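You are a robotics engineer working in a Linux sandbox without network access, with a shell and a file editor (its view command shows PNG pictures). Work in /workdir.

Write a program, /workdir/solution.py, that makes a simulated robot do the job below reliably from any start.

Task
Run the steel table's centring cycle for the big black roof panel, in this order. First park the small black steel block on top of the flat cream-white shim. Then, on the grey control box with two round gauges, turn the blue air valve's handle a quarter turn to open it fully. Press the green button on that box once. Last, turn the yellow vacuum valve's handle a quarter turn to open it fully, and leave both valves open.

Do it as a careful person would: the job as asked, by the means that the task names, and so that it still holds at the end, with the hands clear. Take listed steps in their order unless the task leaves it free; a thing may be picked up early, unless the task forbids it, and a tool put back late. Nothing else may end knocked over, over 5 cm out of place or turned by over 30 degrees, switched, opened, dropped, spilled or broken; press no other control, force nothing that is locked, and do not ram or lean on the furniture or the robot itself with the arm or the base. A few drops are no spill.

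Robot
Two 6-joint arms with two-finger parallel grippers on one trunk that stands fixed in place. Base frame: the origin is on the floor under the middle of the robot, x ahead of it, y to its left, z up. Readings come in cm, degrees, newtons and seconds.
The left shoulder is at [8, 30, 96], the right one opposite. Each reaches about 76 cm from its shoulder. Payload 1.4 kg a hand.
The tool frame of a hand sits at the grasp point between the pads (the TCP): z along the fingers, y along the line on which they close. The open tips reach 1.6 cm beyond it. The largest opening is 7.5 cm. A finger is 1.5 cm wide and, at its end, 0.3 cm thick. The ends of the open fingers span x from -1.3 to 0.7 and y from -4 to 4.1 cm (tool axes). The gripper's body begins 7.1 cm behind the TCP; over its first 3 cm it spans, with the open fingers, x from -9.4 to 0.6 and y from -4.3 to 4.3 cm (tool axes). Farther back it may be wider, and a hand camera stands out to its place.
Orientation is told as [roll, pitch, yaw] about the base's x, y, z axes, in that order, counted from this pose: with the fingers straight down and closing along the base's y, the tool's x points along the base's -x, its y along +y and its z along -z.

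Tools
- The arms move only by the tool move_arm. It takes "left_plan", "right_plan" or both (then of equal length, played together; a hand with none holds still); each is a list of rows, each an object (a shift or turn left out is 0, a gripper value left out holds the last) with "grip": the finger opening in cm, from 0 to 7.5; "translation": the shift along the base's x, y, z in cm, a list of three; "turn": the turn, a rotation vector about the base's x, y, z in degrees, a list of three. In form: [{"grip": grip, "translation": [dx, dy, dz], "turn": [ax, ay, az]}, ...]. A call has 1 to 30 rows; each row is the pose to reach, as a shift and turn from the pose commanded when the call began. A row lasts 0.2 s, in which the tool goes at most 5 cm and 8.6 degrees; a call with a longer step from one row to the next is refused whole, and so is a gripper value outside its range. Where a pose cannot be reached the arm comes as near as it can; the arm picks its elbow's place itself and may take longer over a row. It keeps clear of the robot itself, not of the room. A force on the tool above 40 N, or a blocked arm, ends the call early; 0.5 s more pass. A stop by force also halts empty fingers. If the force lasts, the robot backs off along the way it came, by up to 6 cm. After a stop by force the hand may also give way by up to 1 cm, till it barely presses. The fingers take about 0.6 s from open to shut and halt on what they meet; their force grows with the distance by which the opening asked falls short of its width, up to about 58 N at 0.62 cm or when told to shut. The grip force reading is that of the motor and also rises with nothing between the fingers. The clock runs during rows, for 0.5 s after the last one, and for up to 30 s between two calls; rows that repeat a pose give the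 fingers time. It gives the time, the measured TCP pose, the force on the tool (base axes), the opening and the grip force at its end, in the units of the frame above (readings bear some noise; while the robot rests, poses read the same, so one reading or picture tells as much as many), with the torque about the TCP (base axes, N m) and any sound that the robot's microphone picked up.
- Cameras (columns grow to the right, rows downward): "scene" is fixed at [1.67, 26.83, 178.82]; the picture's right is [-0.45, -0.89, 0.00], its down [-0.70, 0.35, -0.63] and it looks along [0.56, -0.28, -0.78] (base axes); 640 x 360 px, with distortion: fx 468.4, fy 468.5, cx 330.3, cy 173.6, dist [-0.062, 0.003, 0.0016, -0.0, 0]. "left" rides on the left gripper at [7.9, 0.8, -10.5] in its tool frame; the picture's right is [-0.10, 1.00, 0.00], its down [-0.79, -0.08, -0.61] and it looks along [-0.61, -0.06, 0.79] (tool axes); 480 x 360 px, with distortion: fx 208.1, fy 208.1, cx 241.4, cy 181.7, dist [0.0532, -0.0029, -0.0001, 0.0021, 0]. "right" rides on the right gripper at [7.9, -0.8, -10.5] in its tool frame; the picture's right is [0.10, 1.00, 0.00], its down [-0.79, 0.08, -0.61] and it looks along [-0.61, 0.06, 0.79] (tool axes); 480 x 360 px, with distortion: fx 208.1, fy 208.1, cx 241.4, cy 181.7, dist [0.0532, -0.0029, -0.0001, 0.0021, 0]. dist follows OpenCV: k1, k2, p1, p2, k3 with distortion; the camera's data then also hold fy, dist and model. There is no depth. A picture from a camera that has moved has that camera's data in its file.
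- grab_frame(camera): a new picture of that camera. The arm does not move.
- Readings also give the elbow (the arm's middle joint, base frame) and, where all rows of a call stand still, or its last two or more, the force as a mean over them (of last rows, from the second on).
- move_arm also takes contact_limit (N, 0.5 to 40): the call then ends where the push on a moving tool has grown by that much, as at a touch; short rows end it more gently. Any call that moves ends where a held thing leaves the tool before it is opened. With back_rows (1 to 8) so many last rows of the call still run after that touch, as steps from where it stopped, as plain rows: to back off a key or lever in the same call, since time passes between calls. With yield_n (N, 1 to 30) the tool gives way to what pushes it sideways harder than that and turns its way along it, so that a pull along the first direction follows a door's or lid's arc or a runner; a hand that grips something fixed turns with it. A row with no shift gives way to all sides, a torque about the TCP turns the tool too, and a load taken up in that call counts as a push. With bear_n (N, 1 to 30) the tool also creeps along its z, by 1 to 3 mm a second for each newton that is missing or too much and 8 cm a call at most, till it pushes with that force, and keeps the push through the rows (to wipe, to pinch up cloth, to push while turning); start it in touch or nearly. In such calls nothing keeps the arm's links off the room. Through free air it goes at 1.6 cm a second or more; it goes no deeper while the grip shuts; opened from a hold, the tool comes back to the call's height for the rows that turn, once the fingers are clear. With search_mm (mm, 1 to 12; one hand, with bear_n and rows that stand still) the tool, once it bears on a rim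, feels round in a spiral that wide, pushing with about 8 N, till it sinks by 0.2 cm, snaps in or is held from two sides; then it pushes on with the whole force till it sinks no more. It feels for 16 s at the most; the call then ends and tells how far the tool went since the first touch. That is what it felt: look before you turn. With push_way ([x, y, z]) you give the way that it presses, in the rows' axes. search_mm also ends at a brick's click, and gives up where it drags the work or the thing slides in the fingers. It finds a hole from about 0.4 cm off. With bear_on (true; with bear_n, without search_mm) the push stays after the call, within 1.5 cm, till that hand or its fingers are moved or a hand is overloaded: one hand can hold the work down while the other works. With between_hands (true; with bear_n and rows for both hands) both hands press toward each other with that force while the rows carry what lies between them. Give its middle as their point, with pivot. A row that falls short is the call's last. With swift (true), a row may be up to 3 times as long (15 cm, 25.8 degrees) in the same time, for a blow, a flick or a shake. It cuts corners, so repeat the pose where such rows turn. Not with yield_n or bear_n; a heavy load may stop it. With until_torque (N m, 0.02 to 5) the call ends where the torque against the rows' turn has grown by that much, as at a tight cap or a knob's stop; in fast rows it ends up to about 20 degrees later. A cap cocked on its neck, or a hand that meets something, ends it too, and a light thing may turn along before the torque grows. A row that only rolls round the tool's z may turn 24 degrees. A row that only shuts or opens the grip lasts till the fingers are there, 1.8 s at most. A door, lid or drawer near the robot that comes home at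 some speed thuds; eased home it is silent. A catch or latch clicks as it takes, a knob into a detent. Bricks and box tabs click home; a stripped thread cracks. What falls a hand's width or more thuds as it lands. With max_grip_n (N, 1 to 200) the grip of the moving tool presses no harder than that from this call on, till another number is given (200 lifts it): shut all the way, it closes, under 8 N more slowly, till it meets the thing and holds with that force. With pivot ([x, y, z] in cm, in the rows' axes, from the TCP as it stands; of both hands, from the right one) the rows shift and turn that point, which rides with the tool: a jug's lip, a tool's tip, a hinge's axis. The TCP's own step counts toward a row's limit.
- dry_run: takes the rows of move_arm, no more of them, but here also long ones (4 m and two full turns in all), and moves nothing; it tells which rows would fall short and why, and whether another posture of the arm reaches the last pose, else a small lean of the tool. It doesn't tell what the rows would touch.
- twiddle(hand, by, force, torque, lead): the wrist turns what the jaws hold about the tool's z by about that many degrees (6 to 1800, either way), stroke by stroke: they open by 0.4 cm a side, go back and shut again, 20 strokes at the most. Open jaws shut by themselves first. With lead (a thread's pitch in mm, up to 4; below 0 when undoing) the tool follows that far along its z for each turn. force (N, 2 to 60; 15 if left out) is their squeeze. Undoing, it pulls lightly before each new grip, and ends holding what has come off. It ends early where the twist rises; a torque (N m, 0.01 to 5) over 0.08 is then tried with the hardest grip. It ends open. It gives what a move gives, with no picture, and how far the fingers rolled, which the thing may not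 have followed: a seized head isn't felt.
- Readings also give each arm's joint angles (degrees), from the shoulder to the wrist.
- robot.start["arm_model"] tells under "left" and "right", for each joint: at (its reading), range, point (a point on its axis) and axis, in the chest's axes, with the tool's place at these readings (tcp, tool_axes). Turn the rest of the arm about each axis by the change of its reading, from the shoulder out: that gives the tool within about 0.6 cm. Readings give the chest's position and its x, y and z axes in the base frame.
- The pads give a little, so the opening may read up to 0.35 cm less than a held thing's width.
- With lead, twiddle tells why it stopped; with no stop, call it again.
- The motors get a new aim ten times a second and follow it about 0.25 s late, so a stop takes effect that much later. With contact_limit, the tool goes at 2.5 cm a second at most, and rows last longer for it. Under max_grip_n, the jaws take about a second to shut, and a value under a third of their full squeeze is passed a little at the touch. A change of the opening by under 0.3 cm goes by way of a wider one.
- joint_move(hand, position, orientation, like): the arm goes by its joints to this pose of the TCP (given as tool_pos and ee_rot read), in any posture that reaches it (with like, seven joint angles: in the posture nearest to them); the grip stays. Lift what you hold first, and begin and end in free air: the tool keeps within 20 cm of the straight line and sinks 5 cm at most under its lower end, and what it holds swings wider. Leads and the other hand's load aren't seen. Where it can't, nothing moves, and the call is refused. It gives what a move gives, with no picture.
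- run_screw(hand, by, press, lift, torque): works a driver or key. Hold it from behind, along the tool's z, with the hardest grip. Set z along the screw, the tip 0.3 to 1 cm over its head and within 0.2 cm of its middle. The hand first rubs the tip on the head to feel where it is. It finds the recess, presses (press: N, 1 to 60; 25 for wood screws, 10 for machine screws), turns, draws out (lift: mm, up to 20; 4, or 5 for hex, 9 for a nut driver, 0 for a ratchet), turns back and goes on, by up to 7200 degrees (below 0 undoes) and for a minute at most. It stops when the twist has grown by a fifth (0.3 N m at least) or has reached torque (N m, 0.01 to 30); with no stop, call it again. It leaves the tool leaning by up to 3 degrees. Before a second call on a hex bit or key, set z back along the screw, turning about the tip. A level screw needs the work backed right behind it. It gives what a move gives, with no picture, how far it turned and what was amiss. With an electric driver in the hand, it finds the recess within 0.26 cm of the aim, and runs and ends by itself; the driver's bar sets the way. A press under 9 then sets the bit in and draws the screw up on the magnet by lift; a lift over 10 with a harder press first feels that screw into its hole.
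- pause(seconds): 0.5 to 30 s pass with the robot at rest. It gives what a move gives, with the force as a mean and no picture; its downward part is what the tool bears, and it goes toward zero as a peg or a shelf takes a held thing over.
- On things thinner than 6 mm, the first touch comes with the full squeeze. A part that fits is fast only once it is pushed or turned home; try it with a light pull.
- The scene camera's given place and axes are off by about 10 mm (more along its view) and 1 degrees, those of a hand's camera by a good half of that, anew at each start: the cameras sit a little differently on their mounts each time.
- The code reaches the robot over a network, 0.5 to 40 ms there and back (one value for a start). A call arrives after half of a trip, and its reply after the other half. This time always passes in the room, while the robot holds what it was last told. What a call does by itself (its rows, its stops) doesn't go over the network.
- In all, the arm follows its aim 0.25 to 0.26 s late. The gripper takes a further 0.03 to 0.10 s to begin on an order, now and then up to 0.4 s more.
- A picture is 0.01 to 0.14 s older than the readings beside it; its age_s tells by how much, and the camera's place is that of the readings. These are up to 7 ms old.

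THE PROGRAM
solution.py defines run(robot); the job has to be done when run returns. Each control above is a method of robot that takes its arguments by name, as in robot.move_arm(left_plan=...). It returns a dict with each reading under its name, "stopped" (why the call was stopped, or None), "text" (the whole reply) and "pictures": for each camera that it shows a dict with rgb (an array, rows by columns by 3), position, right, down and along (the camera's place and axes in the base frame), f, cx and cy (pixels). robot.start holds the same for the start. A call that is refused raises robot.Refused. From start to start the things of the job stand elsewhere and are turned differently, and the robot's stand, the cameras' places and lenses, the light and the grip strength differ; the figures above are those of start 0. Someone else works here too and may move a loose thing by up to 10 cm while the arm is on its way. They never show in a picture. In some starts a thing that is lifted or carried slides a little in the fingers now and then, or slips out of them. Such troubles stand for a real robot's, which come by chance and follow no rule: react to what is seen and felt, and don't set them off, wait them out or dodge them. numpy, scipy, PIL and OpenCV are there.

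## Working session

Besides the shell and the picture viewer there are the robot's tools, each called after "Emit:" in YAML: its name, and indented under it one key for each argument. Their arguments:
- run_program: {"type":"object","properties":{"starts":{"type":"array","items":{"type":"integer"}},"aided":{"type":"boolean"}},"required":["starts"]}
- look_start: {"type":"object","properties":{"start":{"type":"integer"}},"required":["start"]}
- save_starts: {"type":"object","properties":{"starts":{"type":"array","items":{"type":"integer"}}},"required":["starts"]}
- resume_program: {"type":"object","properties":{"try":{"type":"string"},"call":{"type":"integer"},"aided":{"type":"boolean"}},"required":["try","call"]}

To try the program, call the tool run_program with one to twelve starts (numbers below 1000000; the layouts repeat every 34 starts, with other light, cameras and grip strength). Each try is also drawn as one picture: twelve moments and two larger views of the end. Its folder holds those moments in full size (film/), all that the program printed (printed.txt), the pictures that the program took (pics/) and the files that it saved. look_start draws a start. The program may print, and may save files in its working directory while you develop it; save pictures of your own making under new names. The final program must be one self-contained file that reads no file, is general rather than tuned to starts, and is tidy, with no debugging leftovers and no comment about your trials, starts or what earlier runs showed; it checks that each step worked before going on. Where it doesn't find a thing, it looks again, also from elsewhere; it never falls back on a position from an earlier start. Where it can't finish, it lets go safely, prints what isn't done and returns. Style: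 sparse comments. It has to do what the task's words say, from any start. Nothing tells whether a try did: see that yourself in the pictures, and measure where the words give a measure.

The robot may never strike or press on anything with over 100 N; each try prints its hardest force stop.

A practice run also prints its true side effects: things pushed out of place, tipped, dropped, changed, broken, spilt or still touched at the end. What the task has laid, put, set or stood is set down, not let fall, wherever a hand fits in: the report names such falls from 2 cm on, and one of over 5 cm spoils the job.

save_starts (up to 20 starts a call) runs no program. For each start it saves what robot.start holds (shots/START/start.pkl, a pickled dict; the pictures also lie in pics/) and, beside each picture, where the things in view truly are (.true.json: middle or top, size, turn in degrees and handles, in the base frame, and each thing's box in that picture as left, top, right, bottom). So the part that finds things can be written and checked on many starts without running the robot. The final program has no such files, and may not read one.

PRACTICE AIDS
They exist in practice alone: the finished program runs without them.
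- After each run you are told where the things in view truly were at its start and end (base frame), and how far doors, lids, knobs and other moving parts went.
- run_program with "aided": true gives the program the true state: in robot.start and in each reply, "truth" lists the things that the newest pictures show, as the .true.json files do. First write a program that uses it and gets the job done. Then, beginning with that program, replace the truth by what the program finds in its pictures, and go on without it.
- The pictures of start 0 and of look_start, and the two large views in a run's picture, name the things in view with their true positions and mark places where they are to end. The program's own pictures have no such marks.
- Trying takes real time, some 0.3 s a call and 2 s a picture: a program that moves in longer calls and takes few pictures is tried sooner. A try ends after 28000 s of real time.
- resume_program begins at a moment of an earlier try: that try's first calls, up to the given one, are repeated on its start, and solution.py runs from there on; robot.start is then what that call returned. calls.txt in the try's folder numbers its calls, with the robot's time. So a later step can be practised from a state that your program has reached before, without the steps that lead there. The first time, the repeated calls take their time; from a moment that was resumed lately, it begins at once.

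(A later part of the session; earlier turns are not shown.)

Emit:
run_program:
  starts: [401,1437,5210,20011,48763,91204,137551,260018,444447,613209,777012,950333]

```text
start 401: the program ran to its end; ended at 170 s after 93 calls; force stops 0; side effects: none; picture: runs/045_start401/film.png
truly, at the start (base frame, cm): setting block middle [64.0, -18.0, 91.2], turned -101.0 degrees; nylon shim middle [63.6, 3.4, 90.4], turned -14.0 degrees; air valve middle [58.6, 23.5, 98.7], turned to 0.0 degrees (shut 0.0, open 90.0); green centre button middle [49.5, 25.0, 96.9], slid to -0.0 (shut 0.0, open 0.4); vacuum valve middle [58.6, 14.0, 98.7], turned to 0.0 degrees (shut 0.0, open 90.0); red release button middle [49.5, 20.0, 96.9], slid to -0.0 (shut 0.0, open 0.4); white feed button middle [49.5, 15.0, 96.9], slid to -0.0 (shut 0.0, open 0.4); centring pusher middle [79.7, -32.3, 94.3], slid to 0.0 (shut 0.0, open 4.5); brass air union middle [78.2, -8.0, 90.9], turned 0.0 degrees
truly, at the end (base frame, cm): setting block middle [64.2, 3.7, 92.0], turned -59.0 degrees; nylon shim middle [63.9, 3.6, 90.4], turned -14.0 degrees; air valve middle [60.5, 21.6, 98.7], turned to 90.0 degrees (shut 0.0, open 90.0); green centre button middle [49.5, 25.0, 96.9], slid to -0.0 (shut 0.0, open 0.4); vacuum valve middle [60.5, 12.1, 98.7], turned to 90.0 degrees (shut 0.0, open 90.0); red release button middle [49.5, 20.0, 96.9], slid to -0.0 (shut 0.0, open 0.4); white feed button middle [49.5, 15.0, 96.9], slid to -0.0 (shut 0.0, open 0.4); gauge needle middle [67.7, 23.2, 98.0], turned to 247.5 degrees (shut 0.0, open 270.0)
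truly, parts that move: air valve turns from 0 (shut) to 90 (open) degrees: 0 at the start, 0 to 90 on the way, 90 at the end; green centre button slides from 0 (shut) to 4 (open) mm: -0 at the start, -0 to 4 on the way, -0 at the end; vacuum valve turns from 0 (shut) to 90 (open) degrees: 0 at the start, 0 to 90 on the way, 90 at the end; red release button slides from 0 (shut) to 4 (open) mm: -0 at the start, -0 to -0 on the way, -0 at the end; white feed button slides from 0 (shut) to 4 (open) mm: -0 at the start, -0 to -0 on the way, -0 at the end; centring pusher slides from 0 (shut) to 45 (open) mm: 0 at the start, 0 to 0 on the way, 0 at the end; gauge needle turns from 0 (shut) to 270 (open) degrees: 0 at the start, 0 to 247.5 on the way, 247.5 at the end; gauge needle turns from 0 (shut) to 270 (open) degrees: 0 at the start, 0 to 247.5 on the way, 247.5 at the end
Done: the block is on the shim, the green button was pressed and both valves are open.

start 1437: the program ran to its end; ended at 178 s after 90 calls; force stops 0; side effects: none; picture: runs/045_start1437/film.png
truly, at the start (base frame, cm): setting block middle [55.4, -16.0, 91.2], turned 160.0 degrees; nylon shim middle [56.8, -7.5, 90.4], turned -75.0 degrees; air valve middle [58.6, 23.5, 98.7], turned to 0.0 degrees (shut 0.0, open 90.0); green centre button middle [49.5, 25.0, 96.9], slid to -0.0 (shut 0.0, open 0.4); vacuum valve middle [58.6, 14.0, 98.7], turned to 0.0 degrees (shut 0.0, open 90.0); red release button middle [49.5, 20.0, 96.9], slid to -0.0 (shut 0.0, open 0.4); white feed button middle [49.5, 15.0, 96.9], slid to -0.0 (shut 0.0, open 0.4); brass air union middle [62.0, -16.8, 90.9], turned 0.0 degrees; centring pusher middle [79.7, -32.3, 94.3], slid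 to 0.0 (shut 0.0, open 4.5)
truly, at the end (base frame, cm): setting block middle [57.0, -7.2, 92.0], turned 108.0 degrees; nylon shim middle [56.9, -7.5, 90.4], turned -75.0 degrees; air valve middle [60.5, 21.6, 98.7], turned to 90.0 degrees (shut 0.0, open 90.0); green centre button middle [49.5, 25.0, 96.9], slid to -0.0 (shut 0.0, open 0.4); vacuum valve middle [60.5, 12.1, 98.7], turned to 90.0 degrees (shut 0.0, open 90.0); red release button middle [49.5, 20.0, 96.9], slid to -0.0 (shut 0.0, open 0.4); white feed button middle [49.5, 15.0, 96.9], slid to -0.0 (shut 0.0, open 0.4); brass air union middle [62.0, -16.8, 90.9], turned 0.0 degrees; gauge needle middle [67.7, 23.2, 98.0], turned to 247.5 degrees (shut 0.0, open 270.0)
truly, parts that move: air valve turns from 0 (shut) to 90 (open) degrees: 0 at the start, 0 to 90 on the way, 90 at the end; green centre button slides from 0 (shut) to 4 (open) mm: -0 at the start, -0 to 4 on the way, -0 at the end; vacuum valve turns from 0 (shut) to 90 (open) degrees: 0 at the start, 0 to 90 on the way, 90 at the end; red release button slides from 0 (shut) to 4 (open) mm: -0 at the start, -0 to -0 on the way, -0 at the end; white feed button slides from 0 (shut) to 4 (open) mm: -0 at the start, -0 to -0 on the way, -0 at the end; centring pusher slides from 0 (shut) to 45 (open) mm: 0 at the start, 0 to 0 on the way, 0 at the end; gauge needle turns from 0 (shut) to 270 (open) degrees: 0 at the start, 0 to 247.5 on the way, 247.5 at the end
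Done: the block is on the shim, the green button was pressed and both valves are open.

start 5210: the program ran to its end; ended at 171 s after 86 calls; force stops 0; side effects: none; picture: runs/045_start5210/film.png
truly, at the start (base frame, cm): setting block middle [54.8, 2.6, 91.2], turned -96.0 degrees; nylon shim middle [55.8, 10.0, 90.4], turned 66.0 degrees; air valve middle [63.6, 28.5, 98.7], turned to 0.0 degrees (shut 0.0, open 90.0); green centre button middle [54.5, 30.0, 96.9], slid to -0.0 (shut 0.0, open 0.4); vacuum valve middle [63.6, 19.0, 98.7], turned to 0.0 degrees (shut 0.0, open 90.0); red release button middle [54.5, 25.0, 96.9], slid to -0.0 (shut 0.0, open 0.4); white feed button middle [54.5, 20.0, 96.9], slid to -0.0 (shut 0.0, open 0.4); brass air union middle [74.5, -3.0, 90.9], turned 0.0 degrees
truly, at the end (base frame, cm): setting block middle [55.7, 9.8, 92.0], turned -125.0 degrees; nylon shim middle [55.9, 10.1, 90.4], turned 66.0 degrees; air valve middle [65.5, 26.6, 98.7], turned to 90.0 degrees (shut 0.0, open 90.0); green centre button middle [54.5, 30.0, 96.9], slid to -0.0 (shut 0.0, open 0.4); vacuum valve middle [65.5, 17.1, 98.7], turned to 90.0 degrees (shut 0.0, open 90.0); red release button middle [54.5, 25.0, 96.9], slid to -0.0 (shut 0.0, open 0.4); white feed button middle [54.5, 20.0, 96.9], slid to -0.0 (shut 0.0, open 0.4); gauge needle middle [72.7, 28.2, 98.0], turned to 247.5 degrees (shut 0.0, open 270.0)
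truly, parts that move: air valve turns from 0 (shut) to 90 (open) degrees: 0 at the start, 0 to 90 on the way, 90 at the end; green centre button slides from 0 (shut) to 4 (open) mm: -0 at the start, -0 to 4 on the way, -0 at the end; vacuum valve turns from 0 (shut) to 90 (open) degrees: 0 at the start, 0 to 90 on the way, 90 at the end; red release button slides from 0 (shut) to 4 (open) mm: -0 at the start, -0 to -0 on the way, -0 at the end; white feed button slides from 0 (shut) to 4 (open) mm: -0 at the start, -0 to -0 on the way, -0 at the end; centring pusher slides from 0 (shut) to 45 (open) mm: 0 at the start, 0 to 0 on the way, 0 at the end; gauge needle turns from 0 (shut) to 270 (open) degrees: 0 at the start, 0 to 247.5 on the way, 247.5 at the end
Done: the block is on the shim, the green button was pressed and both valves are open.

start 20011: the program ran to its end; ended at 194 s after 96 calls; force stops 0; side effects: none; picture: runs/045_start20011/film.png
truly, at the start (base frame, cm): setting block middle [48.0, -33.5, 91.2], turned -32.0 degrees; nylon shim middle [51.4, -6.5, 90.4], turned 140.0 degrees; air valve middle [58.6, 23.5, 98.7], turned to 0.0 degrees (shut 0.0, open 90.0); green centre button middle [49.5, 25.0, 96.9], slid to -0.0 (shut 0.0, open 0.4); vacuum valve middle [58.6, 14.0, 98.7], turned to 0.0 degrees (shut 0.0, open 90.0); red release button middle [49.5, 20.0, 96.9], slid to -0.0 (shut 0.0, open 0.4); white feed button middle [49.5, 15.0, 96.9], slid to -0.0 (shut 0.0, open 0.4); brass air union middle [62.0, -26.8, 90.9], turned 0.0 degrees
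truly, at the end (base frame, cm): setting block middle [51.6, -6.5, 92.0], turned -4.0 degrees; nylon shim middle [51.5, -6.6, 90.4], turned 140.0 degrees; air valve middle [60.5, 21.6, 98.7], turned to 90.0 degrees (shut 0.0, open 90.0); green centre button middle [49.5, 25.0, 96.9], slid to -0.0 (shut 0.0, open 0.4); vacuum valve middle [60.5, 12.1, 98.7], turned to 90.0 degrees (shut 0.0, open 90.0); red release button middle [49.5, 20.0, 96.9], slid to -0.0 (shut 0.0, open 0.4); white feed button middle [49.5, 15.0, 96.9], slid to -0.0 (shut 0.0, open 0.4); brass air union middle [62.0, -26.8, 90.9], turned 0.0 degrees; gauge needle middle [67.7, 23.2, 98.0], turned to 247.5 degrees (shut 0.0, open 270.0)
truly, parts that move: air valve turns from 0 (shut) to 90 (open) degrees: 0 at the start, 0 to 90 on the way, 90 at the end; green centre button slides from 0 (shut) to 4 (open) mm: -0 at the start, -0 to 4 on the way, -0 at the end; vacuum valve turns from 0 (shut) to 90 (open) degrees: 0 at the start, 0 to 90 on the way, 90 at the end; red release button slides from 0 (shut) to 4 (open) mm: -0 at the start, -0 to -0 on the way, -0 at the end; white feed button slides from 0 (shut) to 4 (open) mm: -0 at the start, -0 to -0 on the way, -0 at the end; centring pusher slides from 0 (shut) to 45 (open) mm: 0 at the start, 0 to 0 on the way, 0 at the end; gauge needle turns from 0 (shut) to 270 (open) degrees: 0 at the start, 0 to 247.5 on the way, 247.5 at the end; gauge needle turns from 0 (shut) to 270 (open) degrees: 0 at the start, 0 to 247.5 on the way, 247.5 at the end
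Done: the block is on the shim, the green button was pressed and both valves are open.

start 48763: the program ran to its end; ended at 179 s after 91 calls; force stops 0; side effects: none; picture: runs/045_start48763/film.png
truly, at the start (base frame, cm): setting block middle [63.1, -5.6, 91.2], turned -86.0 degrees; nylon shim middle [55.9, 2.0, 90.4], turned 28.0 degrees; air valve middle [58.6, 23.5, 98.7], turned to 0.0 degrees (shut 0.0, open 90.0); green centre button middle [49.5, 25.0, 96.9], slid to -0.0 (shut 0.0, open 0.4); vacuum valve middle [58.6, 14.0, 98.7], turned to 0.0 degrees (shut 0.0, open 90.0); red release button middle [49.5, 20.0, 96.9], slid to -0.0 (shut 0.0, open 0.4); white feed button middle [49.5, 15.0, 96.9], slid to -0.0 (shut 0.0, open 0.4); gauge needle middle [67.4, 24.6, 98.0], turned to 0.0 degrees (shut 0.0, open 270.0); centring pusher middle [79.7, -32.3, 94.3], slid to 0.0 (shut 0.0, open 4.5); gauge needle middle [67.4, 13.6, 98.0], turned to 0.0 degrees (shut 0.0, open 270.0); brass air union middle [76.6, -8.0, 90.9], turned 0.0 degrees
truly, at the end (base frame, cm): setting block middle [56.0, 2.4, 92.0], turned -27.0 degrees; nylon shim middle [56.0, 2.1, 90.4], turned 28.0 degrees; air valve middle [60.5, 21.6, 98.7], turned to 90.0 degrees (shut 0.0, open 90.0); green centre button middle [49.5, 25.0, 96.9], slid to -0.0 (shut 0.0, open 0.4); vacuum valve middle [60.5, 12.1, 98.7], turned to 90.0 degrees (shut 0.0, open 90.0); red release button middle [49.5, 20.0, 96.9], slid to -0.0 (shut 0.0, open 0.4); white feed button middle [49.5, 15.0, 96.9], slid to -0.0 (shut 0.0, open 0.4); gauge needle middle [67.7, 23.2, 98.0], turned to 247.5 degrees (shut 0.0, open 270.0); gauge needle middle [68.6, 12.4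, 98.0], turned to 180.0 degrees (shut 0.0, open 270.0)
truly, parts that move: air valve turns from 0 (shut) to 90 (open) degrees: 0 at the start, 0 to 90 on the way, 90 at the end; green centre button slides from 0 (shut) to 4 (open) mm: -0 at the start, -0 to 4 on the way, -0 at the end; vacuum valve turns from 0 (shut) to 90 (open) degrees: 0 at the start, 0 to 90 on the way, 90 at the end; red release button slides from 0 (shut) to 4 (open) mm: -0 at the start, -0 to -0 on the way, -0 at the end; white feed button slides from 0 (shut) to 4 (open) mm: -0 at the start, -0 to -0 on the way, -0 at the end; gauge needle turns from 0 (shut) to 270 (open) degrees: 0 at the start, 0 to 247.5 on the way, 247.5 at the end; centring pusher slides from 0 (shut) to 45 (open) mm: 0 at the start, 0 to 0 on the way, 0 at the end; gauge needle turns from 0 (shut) to 270 (open) degrees: 0 at the start, 0 to 180 on the way, 180 at the end
Done: the block is on the shim, the green button was pressed and both valves are open.

start 91204: the program ran to its end; ended at 174 s after 90 calls; force stops 0; side effects: none; picture: runs/045_start91204/film.png
truly, at the start (base frame, cm): setting block middle [48.2, -14.6, 91.2], turned 29.0 degrees; nylon shim middle [59.9, -5.2, 90.4], turned 122.0 degrees; air valve middle [58.6, 23.5, 98.7], turned to 0.0 degrees (shut 0.0, open 90.0); green centre button middle [49.5, 25.0, 96.9], slid to -0.0 (shut 0.0, open 0.4); vacuum valve middle [58.6, 14.0, 98.7], turned to 0.0 degrees (shut 0.0, open 90.0); red release button middle [49.5, 20.0, 96.9], slid to -0.0 (shut 0.0, open 0.4); white feed button middle [49.5, 15.0, 96.9], slid to -0.0 (shut 0.0, open 0.4); brass air union middle [62.0, -12.6, 90.9], turned 0.0 degrees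; centring pusher middle [79.7, -32.3, 94.3], slid to 0.0 (shut 0.0, open 4.5)
truly, at the end (base frame, cm): setting block middle [59.9, -4.6, 92.0], turned -4.0 degrees; nylon shim middle [60.0, -5.2, 90.4], turned 122.0 degrees; air valve middle [60.5, 21.6, 98.7], turned to 90.0 degrees (shut 0.0, open 90.0); green centre button middle [49.5, 25.0, 96.9], slid to -0.0 (shut 0.0, open 0.4); vacuum valve middle [60.5, 12.1, 98.7], turned to 90.0 degrees (shut 0.0, open 90.0); red release button middle [49.5, 20.0, 96.9], slid to -0.0 (shut 0.0, open 0.4); white feed button middle [49.5, 15.0, 96.9], slid to -0.0 (shut 0.0, open 0.4); gauge needle middle [67.7, 23.2, 98.0], turned to 247.5 degrees (shut 0.0, open 270.0); brass air union middle [62.0, -12.6, 90.9], turned 0.0 degrees
truly, parts that move: air valve turns from 0 (shut) to 90 (open) degrees: 0 at the start, 0 to 90 on the way, 90 at the end; green centre button slides from 0 (shut) to 4 (open) mm: -0 at the start, -0 to 4 on the way, -0 at the end; vacuum valve turns from 0 (shut) to 90 (open) degrees: 0 at the start, 0 to 90 on the way, 90 at the end; red release button slides from 0 (shut) to 4 (open) mm: -0 at the start, -0 to -0 on the way, -0 at the end; white feed button slides from 0 (shut) to 4 (open) mm: -0 at the start, -0 to -0 on the way, -0 at the end; centring pusher slides from 0 (shut) to 45 (open) mm: 0 at the start, 0 to 0 on the way, 0 at the end; gauge needle turns from 0 (shut) to 270 (open) degrees: 0 at the start, 0 to 247.5 on the way, 247.5 at the end; gauge needle turns from 0 (shut) to 270 (open) degrees: 0 at the start, 0 to 247.5 on the way, 247.5 at the end
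Done: the block is on the shim, the green button was pressed and both valves are open.

start 137551: the program ran to its end; ended at 206 s after 111 calls; force stops 0; side effects: none; picture: runs/045_start137551/film.png
truly, at the start (base frame, cm): setting block middle [61.4, -7.2, 91.2], turned -78.0 degrees; nylon shim middle [56.4, 2.6, 90.4], turned -142.0 degrees; air valve middle [58.6, 23.5, 98.7], turned to 0.0 degrees (shut 0.0, open 90.0); green centre button middle [49.5, 25.0, 96.9], slid to -0.0 (shut 0.0, open 0.4); vacuum valve middle [58.6, 14.0, 98.7], turned to 0.0 degrees (shut 0.0, open 90.0); red release button middle [49.5, 20.0, 96.9], slid to -0.0 (shut 0.0, open 0.4); white feed button middle [49.5, 15.0, 96.9], slid to -0.0 (shut 0.0, open 0.4); brass air union middle [62.0, -14.0, 90.9], turned 0.0 degrees; gauge needle middle [67.4, 24.6, 98.0], turned to 0.0 degrees (shut 0.0, open 270.0); centring pusher middle [79.7, -32.3, 94.3], slid to 0.0 (shut 0.0, open 4.5); gauge needle middle [67.4, 13.6, 98.0], turned to 0.0 degrees (shut 0.0, open 270.0)
truly, at the end (base frame, cm): setting block middle [56.4, 2.7, 92.0], turned -75.0 degrees; nylon shim middle [56.4, 2.6, 90.4], turned -142.0 degrees; air valve middle [60.5, 21.6, 98.7], turned to 90.0 degrees (shut 0.0, open 90.0); green centre button middle [49.5, 25.0, 96.9], slid to -0.0 (shut 0.0, open 0.4); vacuum valve middle [60.5, 12.1, 98.7], turned to 90.0 degrees (shut 0.0, open 90.0); red release button middle [49.5, 20.0, 96.9], slid to -0.0 (shut 0.0, open 0.4); white feed button middle [49.5, 15.0, 96.9], slid to -0.0 (shut 0.0, open 0.4); brass air union middle [62.0, -14.0, 90.9], turned 0.0 degrees; gauge needle middle [67.7, 23.2, 98.0], turned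 to 247.5 degrees (shut 0.0, open 270.0); gauge needle middle [68.6, 12.4, 98.0], turned to 180.0 degrees (shut 0.0, open 270.0)
truly, parts that move: air valve turns from 0 (shut) to 90 (open) degrees: 0 at the start, 0 to 90 on the way, 90 at the end; green centre button slides from 0 (shut) to 4 (open) mm: -0 at the start, -0 to 4 on the way, -0 at the end; vacuum valve turns from 0 (shut) to 90 (open) degrees: 0 at the start, 0 to 90 on the way, 90 at the end; red release button slides from 0 (shut) to 4 (open) mm: -0 at the start, -0 to -0 on the way, -0 at the end; white feed button slides from 0 (shut) to 4 (open) mm: -0 at the start, -0 to -0 on the way, -0 at the end; gauge needle turns from 0 (shut) to 270 (open) degrees: 0 at the start, 0 to 247.5 on the way, 247.5 at the end; centring pusher slides from 0 (shut) to 45 (open) mm: 0 at the start, 0 to 0 on the way, 0 at the end; gauge needle turns from 0 (shut) to 270 (open) degrees: 0 at the start, 0 to 180 on the way, 180 at the end
Done: the block is on the shim, the green button was pressed and both valves are open.

start 260018: the program ran to its end; ended at 169 s after 90 calls; force stops 0; side effects: none; picture: runs/045_start260018/film.png
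truly, at the start (base frame, cm): setting block middle [57.1, -19.5, 91.2], turned -66.0 degrees; nylon shim middle [49.4, -15.2, 90.4], turned 177.0 degrees; air valve middle [58.6, 23.5, 98.7], turned to 0.0 degrees (shut 0.0, open 90.0); green centre button middle [49.5, 25.0, 96.9], slid to -0.0 (shut 0.0, open 0.4); vacuum valve middle [58.6, 14.0, 98.7], turned to 0.0 degrees (shut 0.0, open 90.0); red release button middle [49.5, 20.0, 96.9], slid to -0.0 (shut 0.0, open 0.4); white feed button middle [49.5, 15.0, 96.9], slid to -0.0 (shut 0.0, open 0.4); brass air union middle [62.0, -13.7, 90.9], turned 0.0 degrees; gauge needle middle [67.4, 24.6, 98.0], turned to 0.0 degrees (shut 0.0, open 270.0); centring pusher middle [79.7, -32.3, 94.3], slid to 0.0 (shut 0.0, open 4.5); gauge needle middle [67.4, 13.6, 98.0], turned to 0.0 degrees (shut 0.0, open 270.0)
truly, at the end (base frame, cm): setting block middle [49.0, -15.2, 92.0], turned -39.0 degrees; nylon shim middle [49.4, -15.2, 90.4], turned 177.0 degrees; air valve middle [60.5, 21.6, 98.7], turned to 90.0 degrees (shut 0.0, open 90.0); green centre button middle [49.5, 25.0, 96.9], slid to -0.0 (shut 0.0, open 0.4); vacuum valve middle [60.5, 12.1, 98.7], turned to 90.0 degrees (shut 0.0, open 90.0); red release button middle [49.5, 20.0, 96.9], slid to -0.0 (shut 0.0, open 0.4); white feed button middle [49.5, 15.0, 96.9], slid to -0.0 (shut 0.0, open 0.4); brass air union middle [62.0, -13.7, 90.9], turned 0.0 degrees; gauge needle middle [67.7, 23.2, 98.0], turned to 247.5 degrees (shut 0.0, open 270.0); gauge needle middle [68.6, 12.4, 98.0], turned to 180.0 degrees (shut 0.0, open 270.0)
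truly, parts that move: air valve turns from 0 (shut) to 90 (open) degrees: 0 at the start, 0 to 90 on the way, 90 at the end; green centre button slides from 0 (shut) to 4 (open) mm: -0 at the start, -0 to 4 on the way, -0 at the end; vacuum valve turns from 0 (shut) to 90 (open) degrees: 0 at the start, 0 to 90 on the way, 90 at the end; red release button slides from 0 (shut) to 4 (open) mm: -0 at the start, -0 to -0 on the way, -0 at the end; white feed button slides from 0 (shut) to 4 (open) mm: -0 at the start, -0 to -0 on the way, -0 at the end; gauge needle turns from 0 (shut) to 270 (open) degrees: 0 at the start, 0 to 247.5 on the way, 247.5 at the end; centring pusher slides from 0 (shut) to 45 (open) mm: 0 at the start, 0 to 0 on the way, 0 at the end; gauge needle turns from 0 (shut) to 270 (open) degrees: 0 at the start, 0 to 180 on the way, 180 at the end
Done: the block is on the shim, the green button was pressed and both valves are open.

start 444447: the program ran to its end; ended at 177 s after 90 calls; force stops 0; side effects: none; picture: runs/045_start444447/film.png
truly, at the start (base frame, cm): setting block middle [48.0, -24.4, 91.2], turned -136.0 degrees; nylon shim middle [55.7, 1.2, 90.4], turned 83.0 degrees; air valve middle [58.6, 23.5, 98.7], turned to 0.0 degrees (shut 0.0, open 90.0); green centre button middle [49.5, 25.0, 96.9], slid to -0.0 (shut 0.0, open 0.4); vacuum valve middle [58.6, 14.0, 98.7], turned to 0.0 degrees (shut 0.0, open 90.0); red release button middle [49.5, 20.0, 96.9], slid to -0.0 (shut 0.0, open 0.4); white feed button middle [49.5, 15.0, 96.9], slid to -0.0 (shut 0.0, open 0.4); brass air union middle [62.0, -18.0, 90.9], turned 0.0 degrees; gauge needle middle [67.4, 24.6, 98.0], turned to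 0.0 degrees (shut 0.0, open 270.0)
truly, at the end (base frame, cm): setting block middle [56.0, 1.5, 92.0], turned -122.0 degrees; nylon shim middle [55.7, 1.2, 90.4], turned 83.0 degrees; air valve middle [60.5, 21.6, 98.7], turned to 90.0 degrees (shut 0.0, open 90.0); green centre button middle [49.5, 25.0, 96.9], slid to -0.0 (shut 0.0, open 0.4); vacuum valve middle [60.5, 12.1, 98.7], turned to 90.0 degrees (shut 0.0, open 90.0); red release button middle [49.5, 20.0, 96.9], slid to -0.0 (shut 0.0, open 0.4); white feed button middle [49.5, 15.0, 96.9], slid to -0.0 (shut 0.0, open 0.4); brass air union middle [62.0, -18.0, 90.9], turned 0.0 degrees; gauge needle middle [67.7, 23.2, 98.0], turned to 247.5 degrees (shut 0.0, open 270.0)
truly, parts that move: air valve turns from 0 (shut) to 90 (open) degrees: 0 at the start, 0 to 90 on the way, 90 at the end; green centre button slides from 0 (shut) to 4 (open) mm: -0 at the start, -0 to 4 on the way, -0 at the end; vacuum valve turns from 0 (shut) to 90 (open) degrees: 0 at the start, 0 to 90 on the way, 90 at the end; red release button slides from 0 (shut) to 4 (open) mm: -0 at the start, -0 to -0 on the way, -0 at the end; white feed button slides from 0 (shut) to 4 (open) mm: -0 at the start, -0 to -0 on the way, -0 at the end; gauge needle turns from 0 (shut) to 270 (open) degrees: 0 at the start, 0 to 247.5 on the way, 247.5 at the end; centring pusher slides from 0 (shut) to 45 (open) mm: 0 at the start, 0 to 0 on the way, 0 at the end; gauge needle turns from 0 (shut) to 270 (open) degrees: 0 at the start, 0 to 180 on the way, 180 at the end
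Done: the block is on the shim, the green button was pressed and both valves are open.

start 613209: the program ran to its end; ended at 175 s after 93 calls; force stops 0; side effects: none; picture: runs/045_start613209/film.png
truly, at the start (base frame, cm): setting block middle [48.0, -33.5, 91.2], turned -32.0 degrees; nylon shim middle [51.4, -6.5, 90.4], turned 140.0 degrees; air valve middle [58.6, 23.5, 98.7], turned to 0.0 degrees (shut 0.0, open 90.0); green centre button middle [49.5, 25.0, 96.9], slid to -0.0 (shut 0.0, open 0.4); vacuum valve middle [58.6, 14.0, 98.7], turned to 0.0 degrees (shut 0.0, open 90.0); red release button middle [49.5, 20.0, 96.9], slid to -0.0 (shut 0.0, open 0.4); white feed button middle [49.5, 15.0, 96.9], slid to -0.0 (shut 0.0, open 0.4); brass air union middle [62.0, -26.8, 90.9], turned 0.0 degrees
truly, at the end (base frame, cm): setting block middle [51.4, -6.5, 92.0], turned -5.0 degrees; nylon shim middle [51.5, -6.7, 90.4], turned 140.0 degrees; air valve middle [60.5, 21.6, 98.7], turned to 90.0 degrees (shut 0.0, open 90.0); green centre button middle [49.5, 25.0, 96.9], slid to -0.0 (shut 0.0, open 0.4); vacuum valve middle [60.5, 12.1, 98.7], turned to 90.0 degrees (shut 0.0, open 90.0); red release button middle [49.5, 20.0, 96.9], slid to -0.0 (shut 0.0, open 0.4); white feed button middle [49.5, 15.0, 96.9], slid to -0.0 (shut 0.0, open 0.4); brass air union middle [62.0, -26.8, 90.9], turned 0.0 degrees; gauge needle middle [67.7, 23.2, 98.0], turned to 247.5 degrees (shut 0.0, open 270.0)
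truly, parts that move: air valve turns from 0 (shut) to 90 (open) degrees: 0 at the start, 0 to 90 on the way, 90 at the end; green centre button slides from 0 (shut) to 4 (open) mm: -0 at the start, -0 to 4 on the way, -0 at the end; vacuum valve turns from 0 (shut) to 90 (open) degrees: 0 at the start, 0 to 90 on the way, 90 at the end; red release button slides from 0 (shut) to 4 (open) mm: -0 at the start, -0 to -0 on the way, -0 at the end; white feed button slides from 0 (shut) to 4 (open) mm: -0 at the start, -0 to -0 on the way, -0 at the end; centring pusher slides from 0 (shut) to 45 (open) mm: 0 at the start, 0 to 0 on the way, 0 at the end; gauge needle turns from 0 (shut) to 270 (open) degrees: 0 at the start, 0 to 247.5 on the way, 247.5 at the end; gauge needle turns from 0 (shut) to 270 (open) degrees: 247.5 at the start, 247.5 to 247.5 on the way, 247.5 at the end
Done: the block is on the shim, the green button was pressed and both valves are open.

start 777012: the program ran to its end; ended at 192 s after 102 calls; force stops 0; side effects: none; picture: runs/045_start777012/film.png
truly, at the start (base frame, cm): setting block middle [61.6, -16.0, 91.2], turned -161.0 degrees; nylon shim middle [62.5, 8.7, 90.4], turned 72.0 degrees; air valve middle [63.6, 28.5, 98.7], turned to 0.0 degrees (shut 0.0, open 90.0); green centre button middle [54.5, 30.0, 96.9], slid to -0.0 (shut 0.0, open 0.4); vacuum valve middle [63.6, 19.0, 98.7], turned to 0.0 degrees (shut 0.0, open 90.0); red release button middle [54.5, 25.0, 96.9], slid to -0.0 (shut 0.0, open 0.4); white feed button middle [54.5, 20.0, 96.9], slid to -0.0 (shut 0.0, open 0.4); brass air union middle [67.0, -11.0, 90.9], turned 0.0 degrees; gauge needle middle [72.4, 29.6, 98.0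], turned to 0.0 degrees (shut 0.0, open 270.0); gauge needle middle [72.4, 18.6, 98.0], turned to 0.0 degrees (shut 0.0, open 270.0)
truly, at the end (base frame, cm): setting block middle [63.2, 9.1, 92.0], turned -145.0 degrees; nylon shim middle [63.6, 9.5, 90.4], turned 72.0 degrees; air valve middle [65.5, 26.6, 98.7], turned to 90.0 degrees (shut 0.0, open 90.0); green centre button middle [54.5, 30.0, 96.9], slid to -0.0 (shut 0.0, open 0.4); vacuum valve middle [65.5, 17.1, 98.7], turned to 90.0 degrees (shut 0.0, open 90.0); red release button middle [54.5, 25.0, 96.9], slid to -0.0 (shut 0.0, open 0.4); white feed button middle [54.5, 20.0, 96.9], slid to -0.0 (shut 0.0, open 0.4); gauge needle middle [72.7, 28.2, 98.0], turned to 247.5 degrees (shut 0.0, open 270.0); brass air union middle [67.0, -11.0, 90.9], turned 0.0 degrees; gauge needle middle [73.6, 17.4, 98.0], turned to 180.0 degrees (shut 0.0, open 270.0)
truly, parts that move: air valve turns from 0 (shut) to 90 (open) degrees: 0 at the start, 0 to 90 on the way, 90 at the end; green centre button slides from 0 (shut) to 4 (open) mm: -0 at the start, -0 to 4 on the way, -0 at the end; vacuum valve turns from 0 (shut) to 90 (open) degrees: 0 at the start, 0 to 90 on the way, 90 at the end; red release button slides from 0 (shut) to 4 (open) mm: -0 at the start, -0 to -0 on the way, -0 at the end; white feed button slides from 0 (shut) to 4 (open) mm: -0 at the start, -0 to -0 on the way, -0 at the end; gauge needle turns from 0 (shut) to 270 (open) degrees: 0 at the start, 0 to 247.5 on the way, 247.5 at the end; gauge needle turns from 0 (shut) to 270 (open) degrees: 0 at the start, 0 to 180 on the way, 180 at the end; centring pusher slides from 0 (shut) to 45 (open) mm: 0 at the start, 0 to 0 on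 the way, 0 at the end
Done: the block is on the shim, the green button was pressed and both valves are open.

start 950333: the program ran to its end; ended at 183 s after 92 calls; force stops 0; side effects: none; picture: runs/045_start950333/film.png
truly, at the start (base frame, cm): setting block middle [48.0, -24.4, 91.2], turned -136.0 degrees; nylon shim middle [55.7, 1.2, 90.4], turned 83.0 degrees; air valve middle [58.6, 23.5, 98.7], turned to 0.0 degrees (shut 0.0, open 90.0); green centre button middle [49.5, 25.0, 96.9], slid to -0.0 (shut 0.0, open 0.4); vacuum valve middle [58.6, 14.0, 98.7], turned to 0.0 degrees (shut 0.0, open 90.0); red release button middle [49.5, 20.0, 96.9], slid to -0.0 (shut 0.0, open 0.4); white feed button middle [49.5, 15.0, 96.9], slid to -0.0 (shut 0.0, open 0.4); brass air union middle [62.0, -18.0, 90.9], turned 0.0 degrees
truly, at the end (base frame, cm): setting block middle [55.7, 1.4, 92.0], turned -121.0 degrees; nylon shim middle [55.6, 1.3, 90.4], turned 83.0 degrees; air valve middle [60.5, 21.6, 98.7], turned to 90.0 degrees (shut 0.0, open 90.0); green centre button middle [49.5, 25.0, 96.9], slid to -0.0 (shut 0.0, open 0.4); vacuum valve middle [60.5, 12.1, 98.7], turned to 90.0 degrees (shut 0.0, open 90.0); red release button middle [49.5, 20.0, 96.9], slid to -0.0 (shut 0.0, open 0.4); white feed button middle [49.5, 15.0, 96.9], slid to -0.0 (shut 0.0, open 0.4); brass air union middle [62.0, -18.0, 90.9], turned 0.0 degrees; gauge needle middle [67.7, 23.2, 98.0], turned to 247.5 degrees (shut 0.0, open 270.0)
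truly, parts that move: air valve turns from 0 (shut) to 90 (open) degrees: 0 at the start, 0 to 90 on the way, 90 at the end; green centre button slides from 0 (shut) to 4 (open) mm: -0 at the start, -0 to 4 on the way, -0 at the end; vacuum valve turns from 0 (shut) to 90 (open) degrees: 0 at the start, 0 to 90 on the way, 90 at the end; red release button slides from 0 (shut) to 4 (open) mm: -0 at the start, -0 to -0 on the way, -0 at the end; white feed button slides from 0 (shut) to 4 (open) mm: -0 at the start, -0 to -0 on the way, -0 at the end; centring pusher slides from 0 (shut) to 45 (open) mm: 0 at the start, 0 to 0 on the way, 0 at the end; gauge needle turns from 0 (shut) to 270 (open) degrees: 0 at the start, 0 to 247.5 on the way, 247.5 at the end; gauge needle turns from 0 (shut) to 270 (open) degrees: 0 at the start, 0 to 247.5 on the way, 247.5 at the end
Done: the block is on the shim, the green button was pressed and both valves are open.
```

```bash
cd /workdir && for s in 137551 777012; do echo $s; awk '{printf "%s:%s:%s ", $1,int($2),substr($4,1,1)}' runs/045_start$s/calls.txt; echo; ls runs/045_start$s/pics | grep png | tr '\n' ' '; echo; done
python3 - <<'E'
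import glob,cv2,numpy as np
for s in (137551,777012):
    fs=[f for f in sorted(glob.glob(f'/workdir/runs/045_start{s}/pics/*.png')) if 'scene' not in f and '/000' not in f][:20]
    ims=[cv2.putText(cv2.resize(cv2.imread(f),(320,240),interpolation=cv2.INTER_AREA),f.split('/')[-1][:-4],(4,232),0,.55,(0,255,255),2) for f in fs]
    while len(ims)<20: ims.append(np.zeros_like(ims[0]))
    cv2.imwrite(f'/workdir/v/m{s}.png',np.vstack([np.hstack(ims[i:i+5]) for i in range(0,20,5)]))
E
```

```text
137551
1:1:m 2:3:m 3:7:g 4:29:m 5:29:g 6:37:m 7:39:m 8:39:g 9:42:m 10:42:g 11:44:m 12:45:m 13:46:m 14:48:m 15:50:m 16:50:g 17:52:m 18:55:m 19:55:g 20:57:m 21:59:m 22:62:m 23:63:m 24:66:m 25:67:m 26:67:g 27:74:m 28:77:m 29:77:g 30:90:m 31:90:g 32:95:m 33:96:m 34:96:g 35:99:m 36:100:m 37:100:g 38:104:m 39:105:m 40:106:m 41:107:m 42:108:m 43:109:m 44:110:m 45:111:m 46:112:m 47:113:m 48:115:m 49:116:m 50:117:m 51:118:m 52:119:m 53:121:m 54:123:m 55:124:m 56:126:m 57:127:m 58:127:g 59:129:m 60:131:m 61:131:g 62:134:m 63:134:g 64:138:m 65:140:m 66:144:p 67:146:m 68:147:m 69:147:g 70:149:m 71:151:m 72:151:g 73:154:m 74:155:m 75:156:m 76:157:m 77:158:m 78:159:m 79:160:m 80:161:m 81:162:m 82:164:m 83:166:m 84:167:m 85:168:m 86:170:m 87:171:m 88:174:m 89:175:m 90:177:m 91:179:m 92:179:m 93:179:g 94:183:m 95:184:m 96:184:g 97:187:m 98:189:m 99:190:m 100:192:m 101:193:m 102:193:m 103:195:m 104:196:m 105:197:m 106:199:m 107:200:m 108:202:m 109:203:m 110:203:g 111:206:m 
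000_left.png 000_right.png 000_scene.png 003_scene.png 006_right.png 010_right.png 013_right.png 020_right.png 024_right.png 032_right.png 037_scene.png 040_left.png 044_left.png 047_left.png 072_left.png 076_left.png 078_left.png 086_left.png 089_left.png 113_left.png 117_left.png 132_left.png 
777012
1:2:m 2:4:m 3:7:g 4:23:m 5:23:g 6:28:m 7:28:g 8:40:m 9:42:m 10:42:g 11:50:m 12:50:g 13:52:m 14:52:m 15:54:m 16:55:m 17:57:m 18:57:g 19:59:m 20:60:m 21:61:m 22:66:m 23:67:m 24:68:m 25:68:g 26:73:m 27:74:m 28:75:m 29:76:m 30:77:m 31:78:m 32:79:m 33:80:m 34:81:m 35:82:m 36:83:m 37:86:m 38:87:m 39:89:m 40:91:m 41:91:g 42:97:m 43:101:m 44:101:g 45:110:m 46:110:g 47:114:m 48:114:g 49:117:m 50:118:m 51:118:g 52:121:m 53:123:m 54:124:m 55:125:m 56:126:m 57:126:m 58:127:m 59:129:m 60:130:m 61:131:m 62:132:m 63:134:m 64:135:m 65:136:m 66:138:m 67:139:m 68:141:m 69:141:g 70:144:m 71:145:m 72:145:g 73:148:m 74:148:g 75:152:m 76:154:m 77:158:p 78:159:m 79:160:m 80:161:g 81:163:m 82:164:m 83:164:g 84:168:m 85:169:m 86:170:m 87:171:m 88:172:m 89:173:m 90:174:m 91:175:m 92:177:m 93:178:m 94:179:m 95:181:m 96:182:m 97:183:m 98:185:m 99:186:m 100:188:m 101:188:g 102:191:m 
000_left.png 000_right.png 000_scene.png 003_scene.png 006_right.png 009_right.png 013_right.png 016_right.png 023_right.png 032_right.png 051_right.png 055_scene.png 058_left.png 060_left.png 064_left.png 085_left.png 088_left.png 091_left.png 098_left.png 101_left.png 122_left.png 
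```

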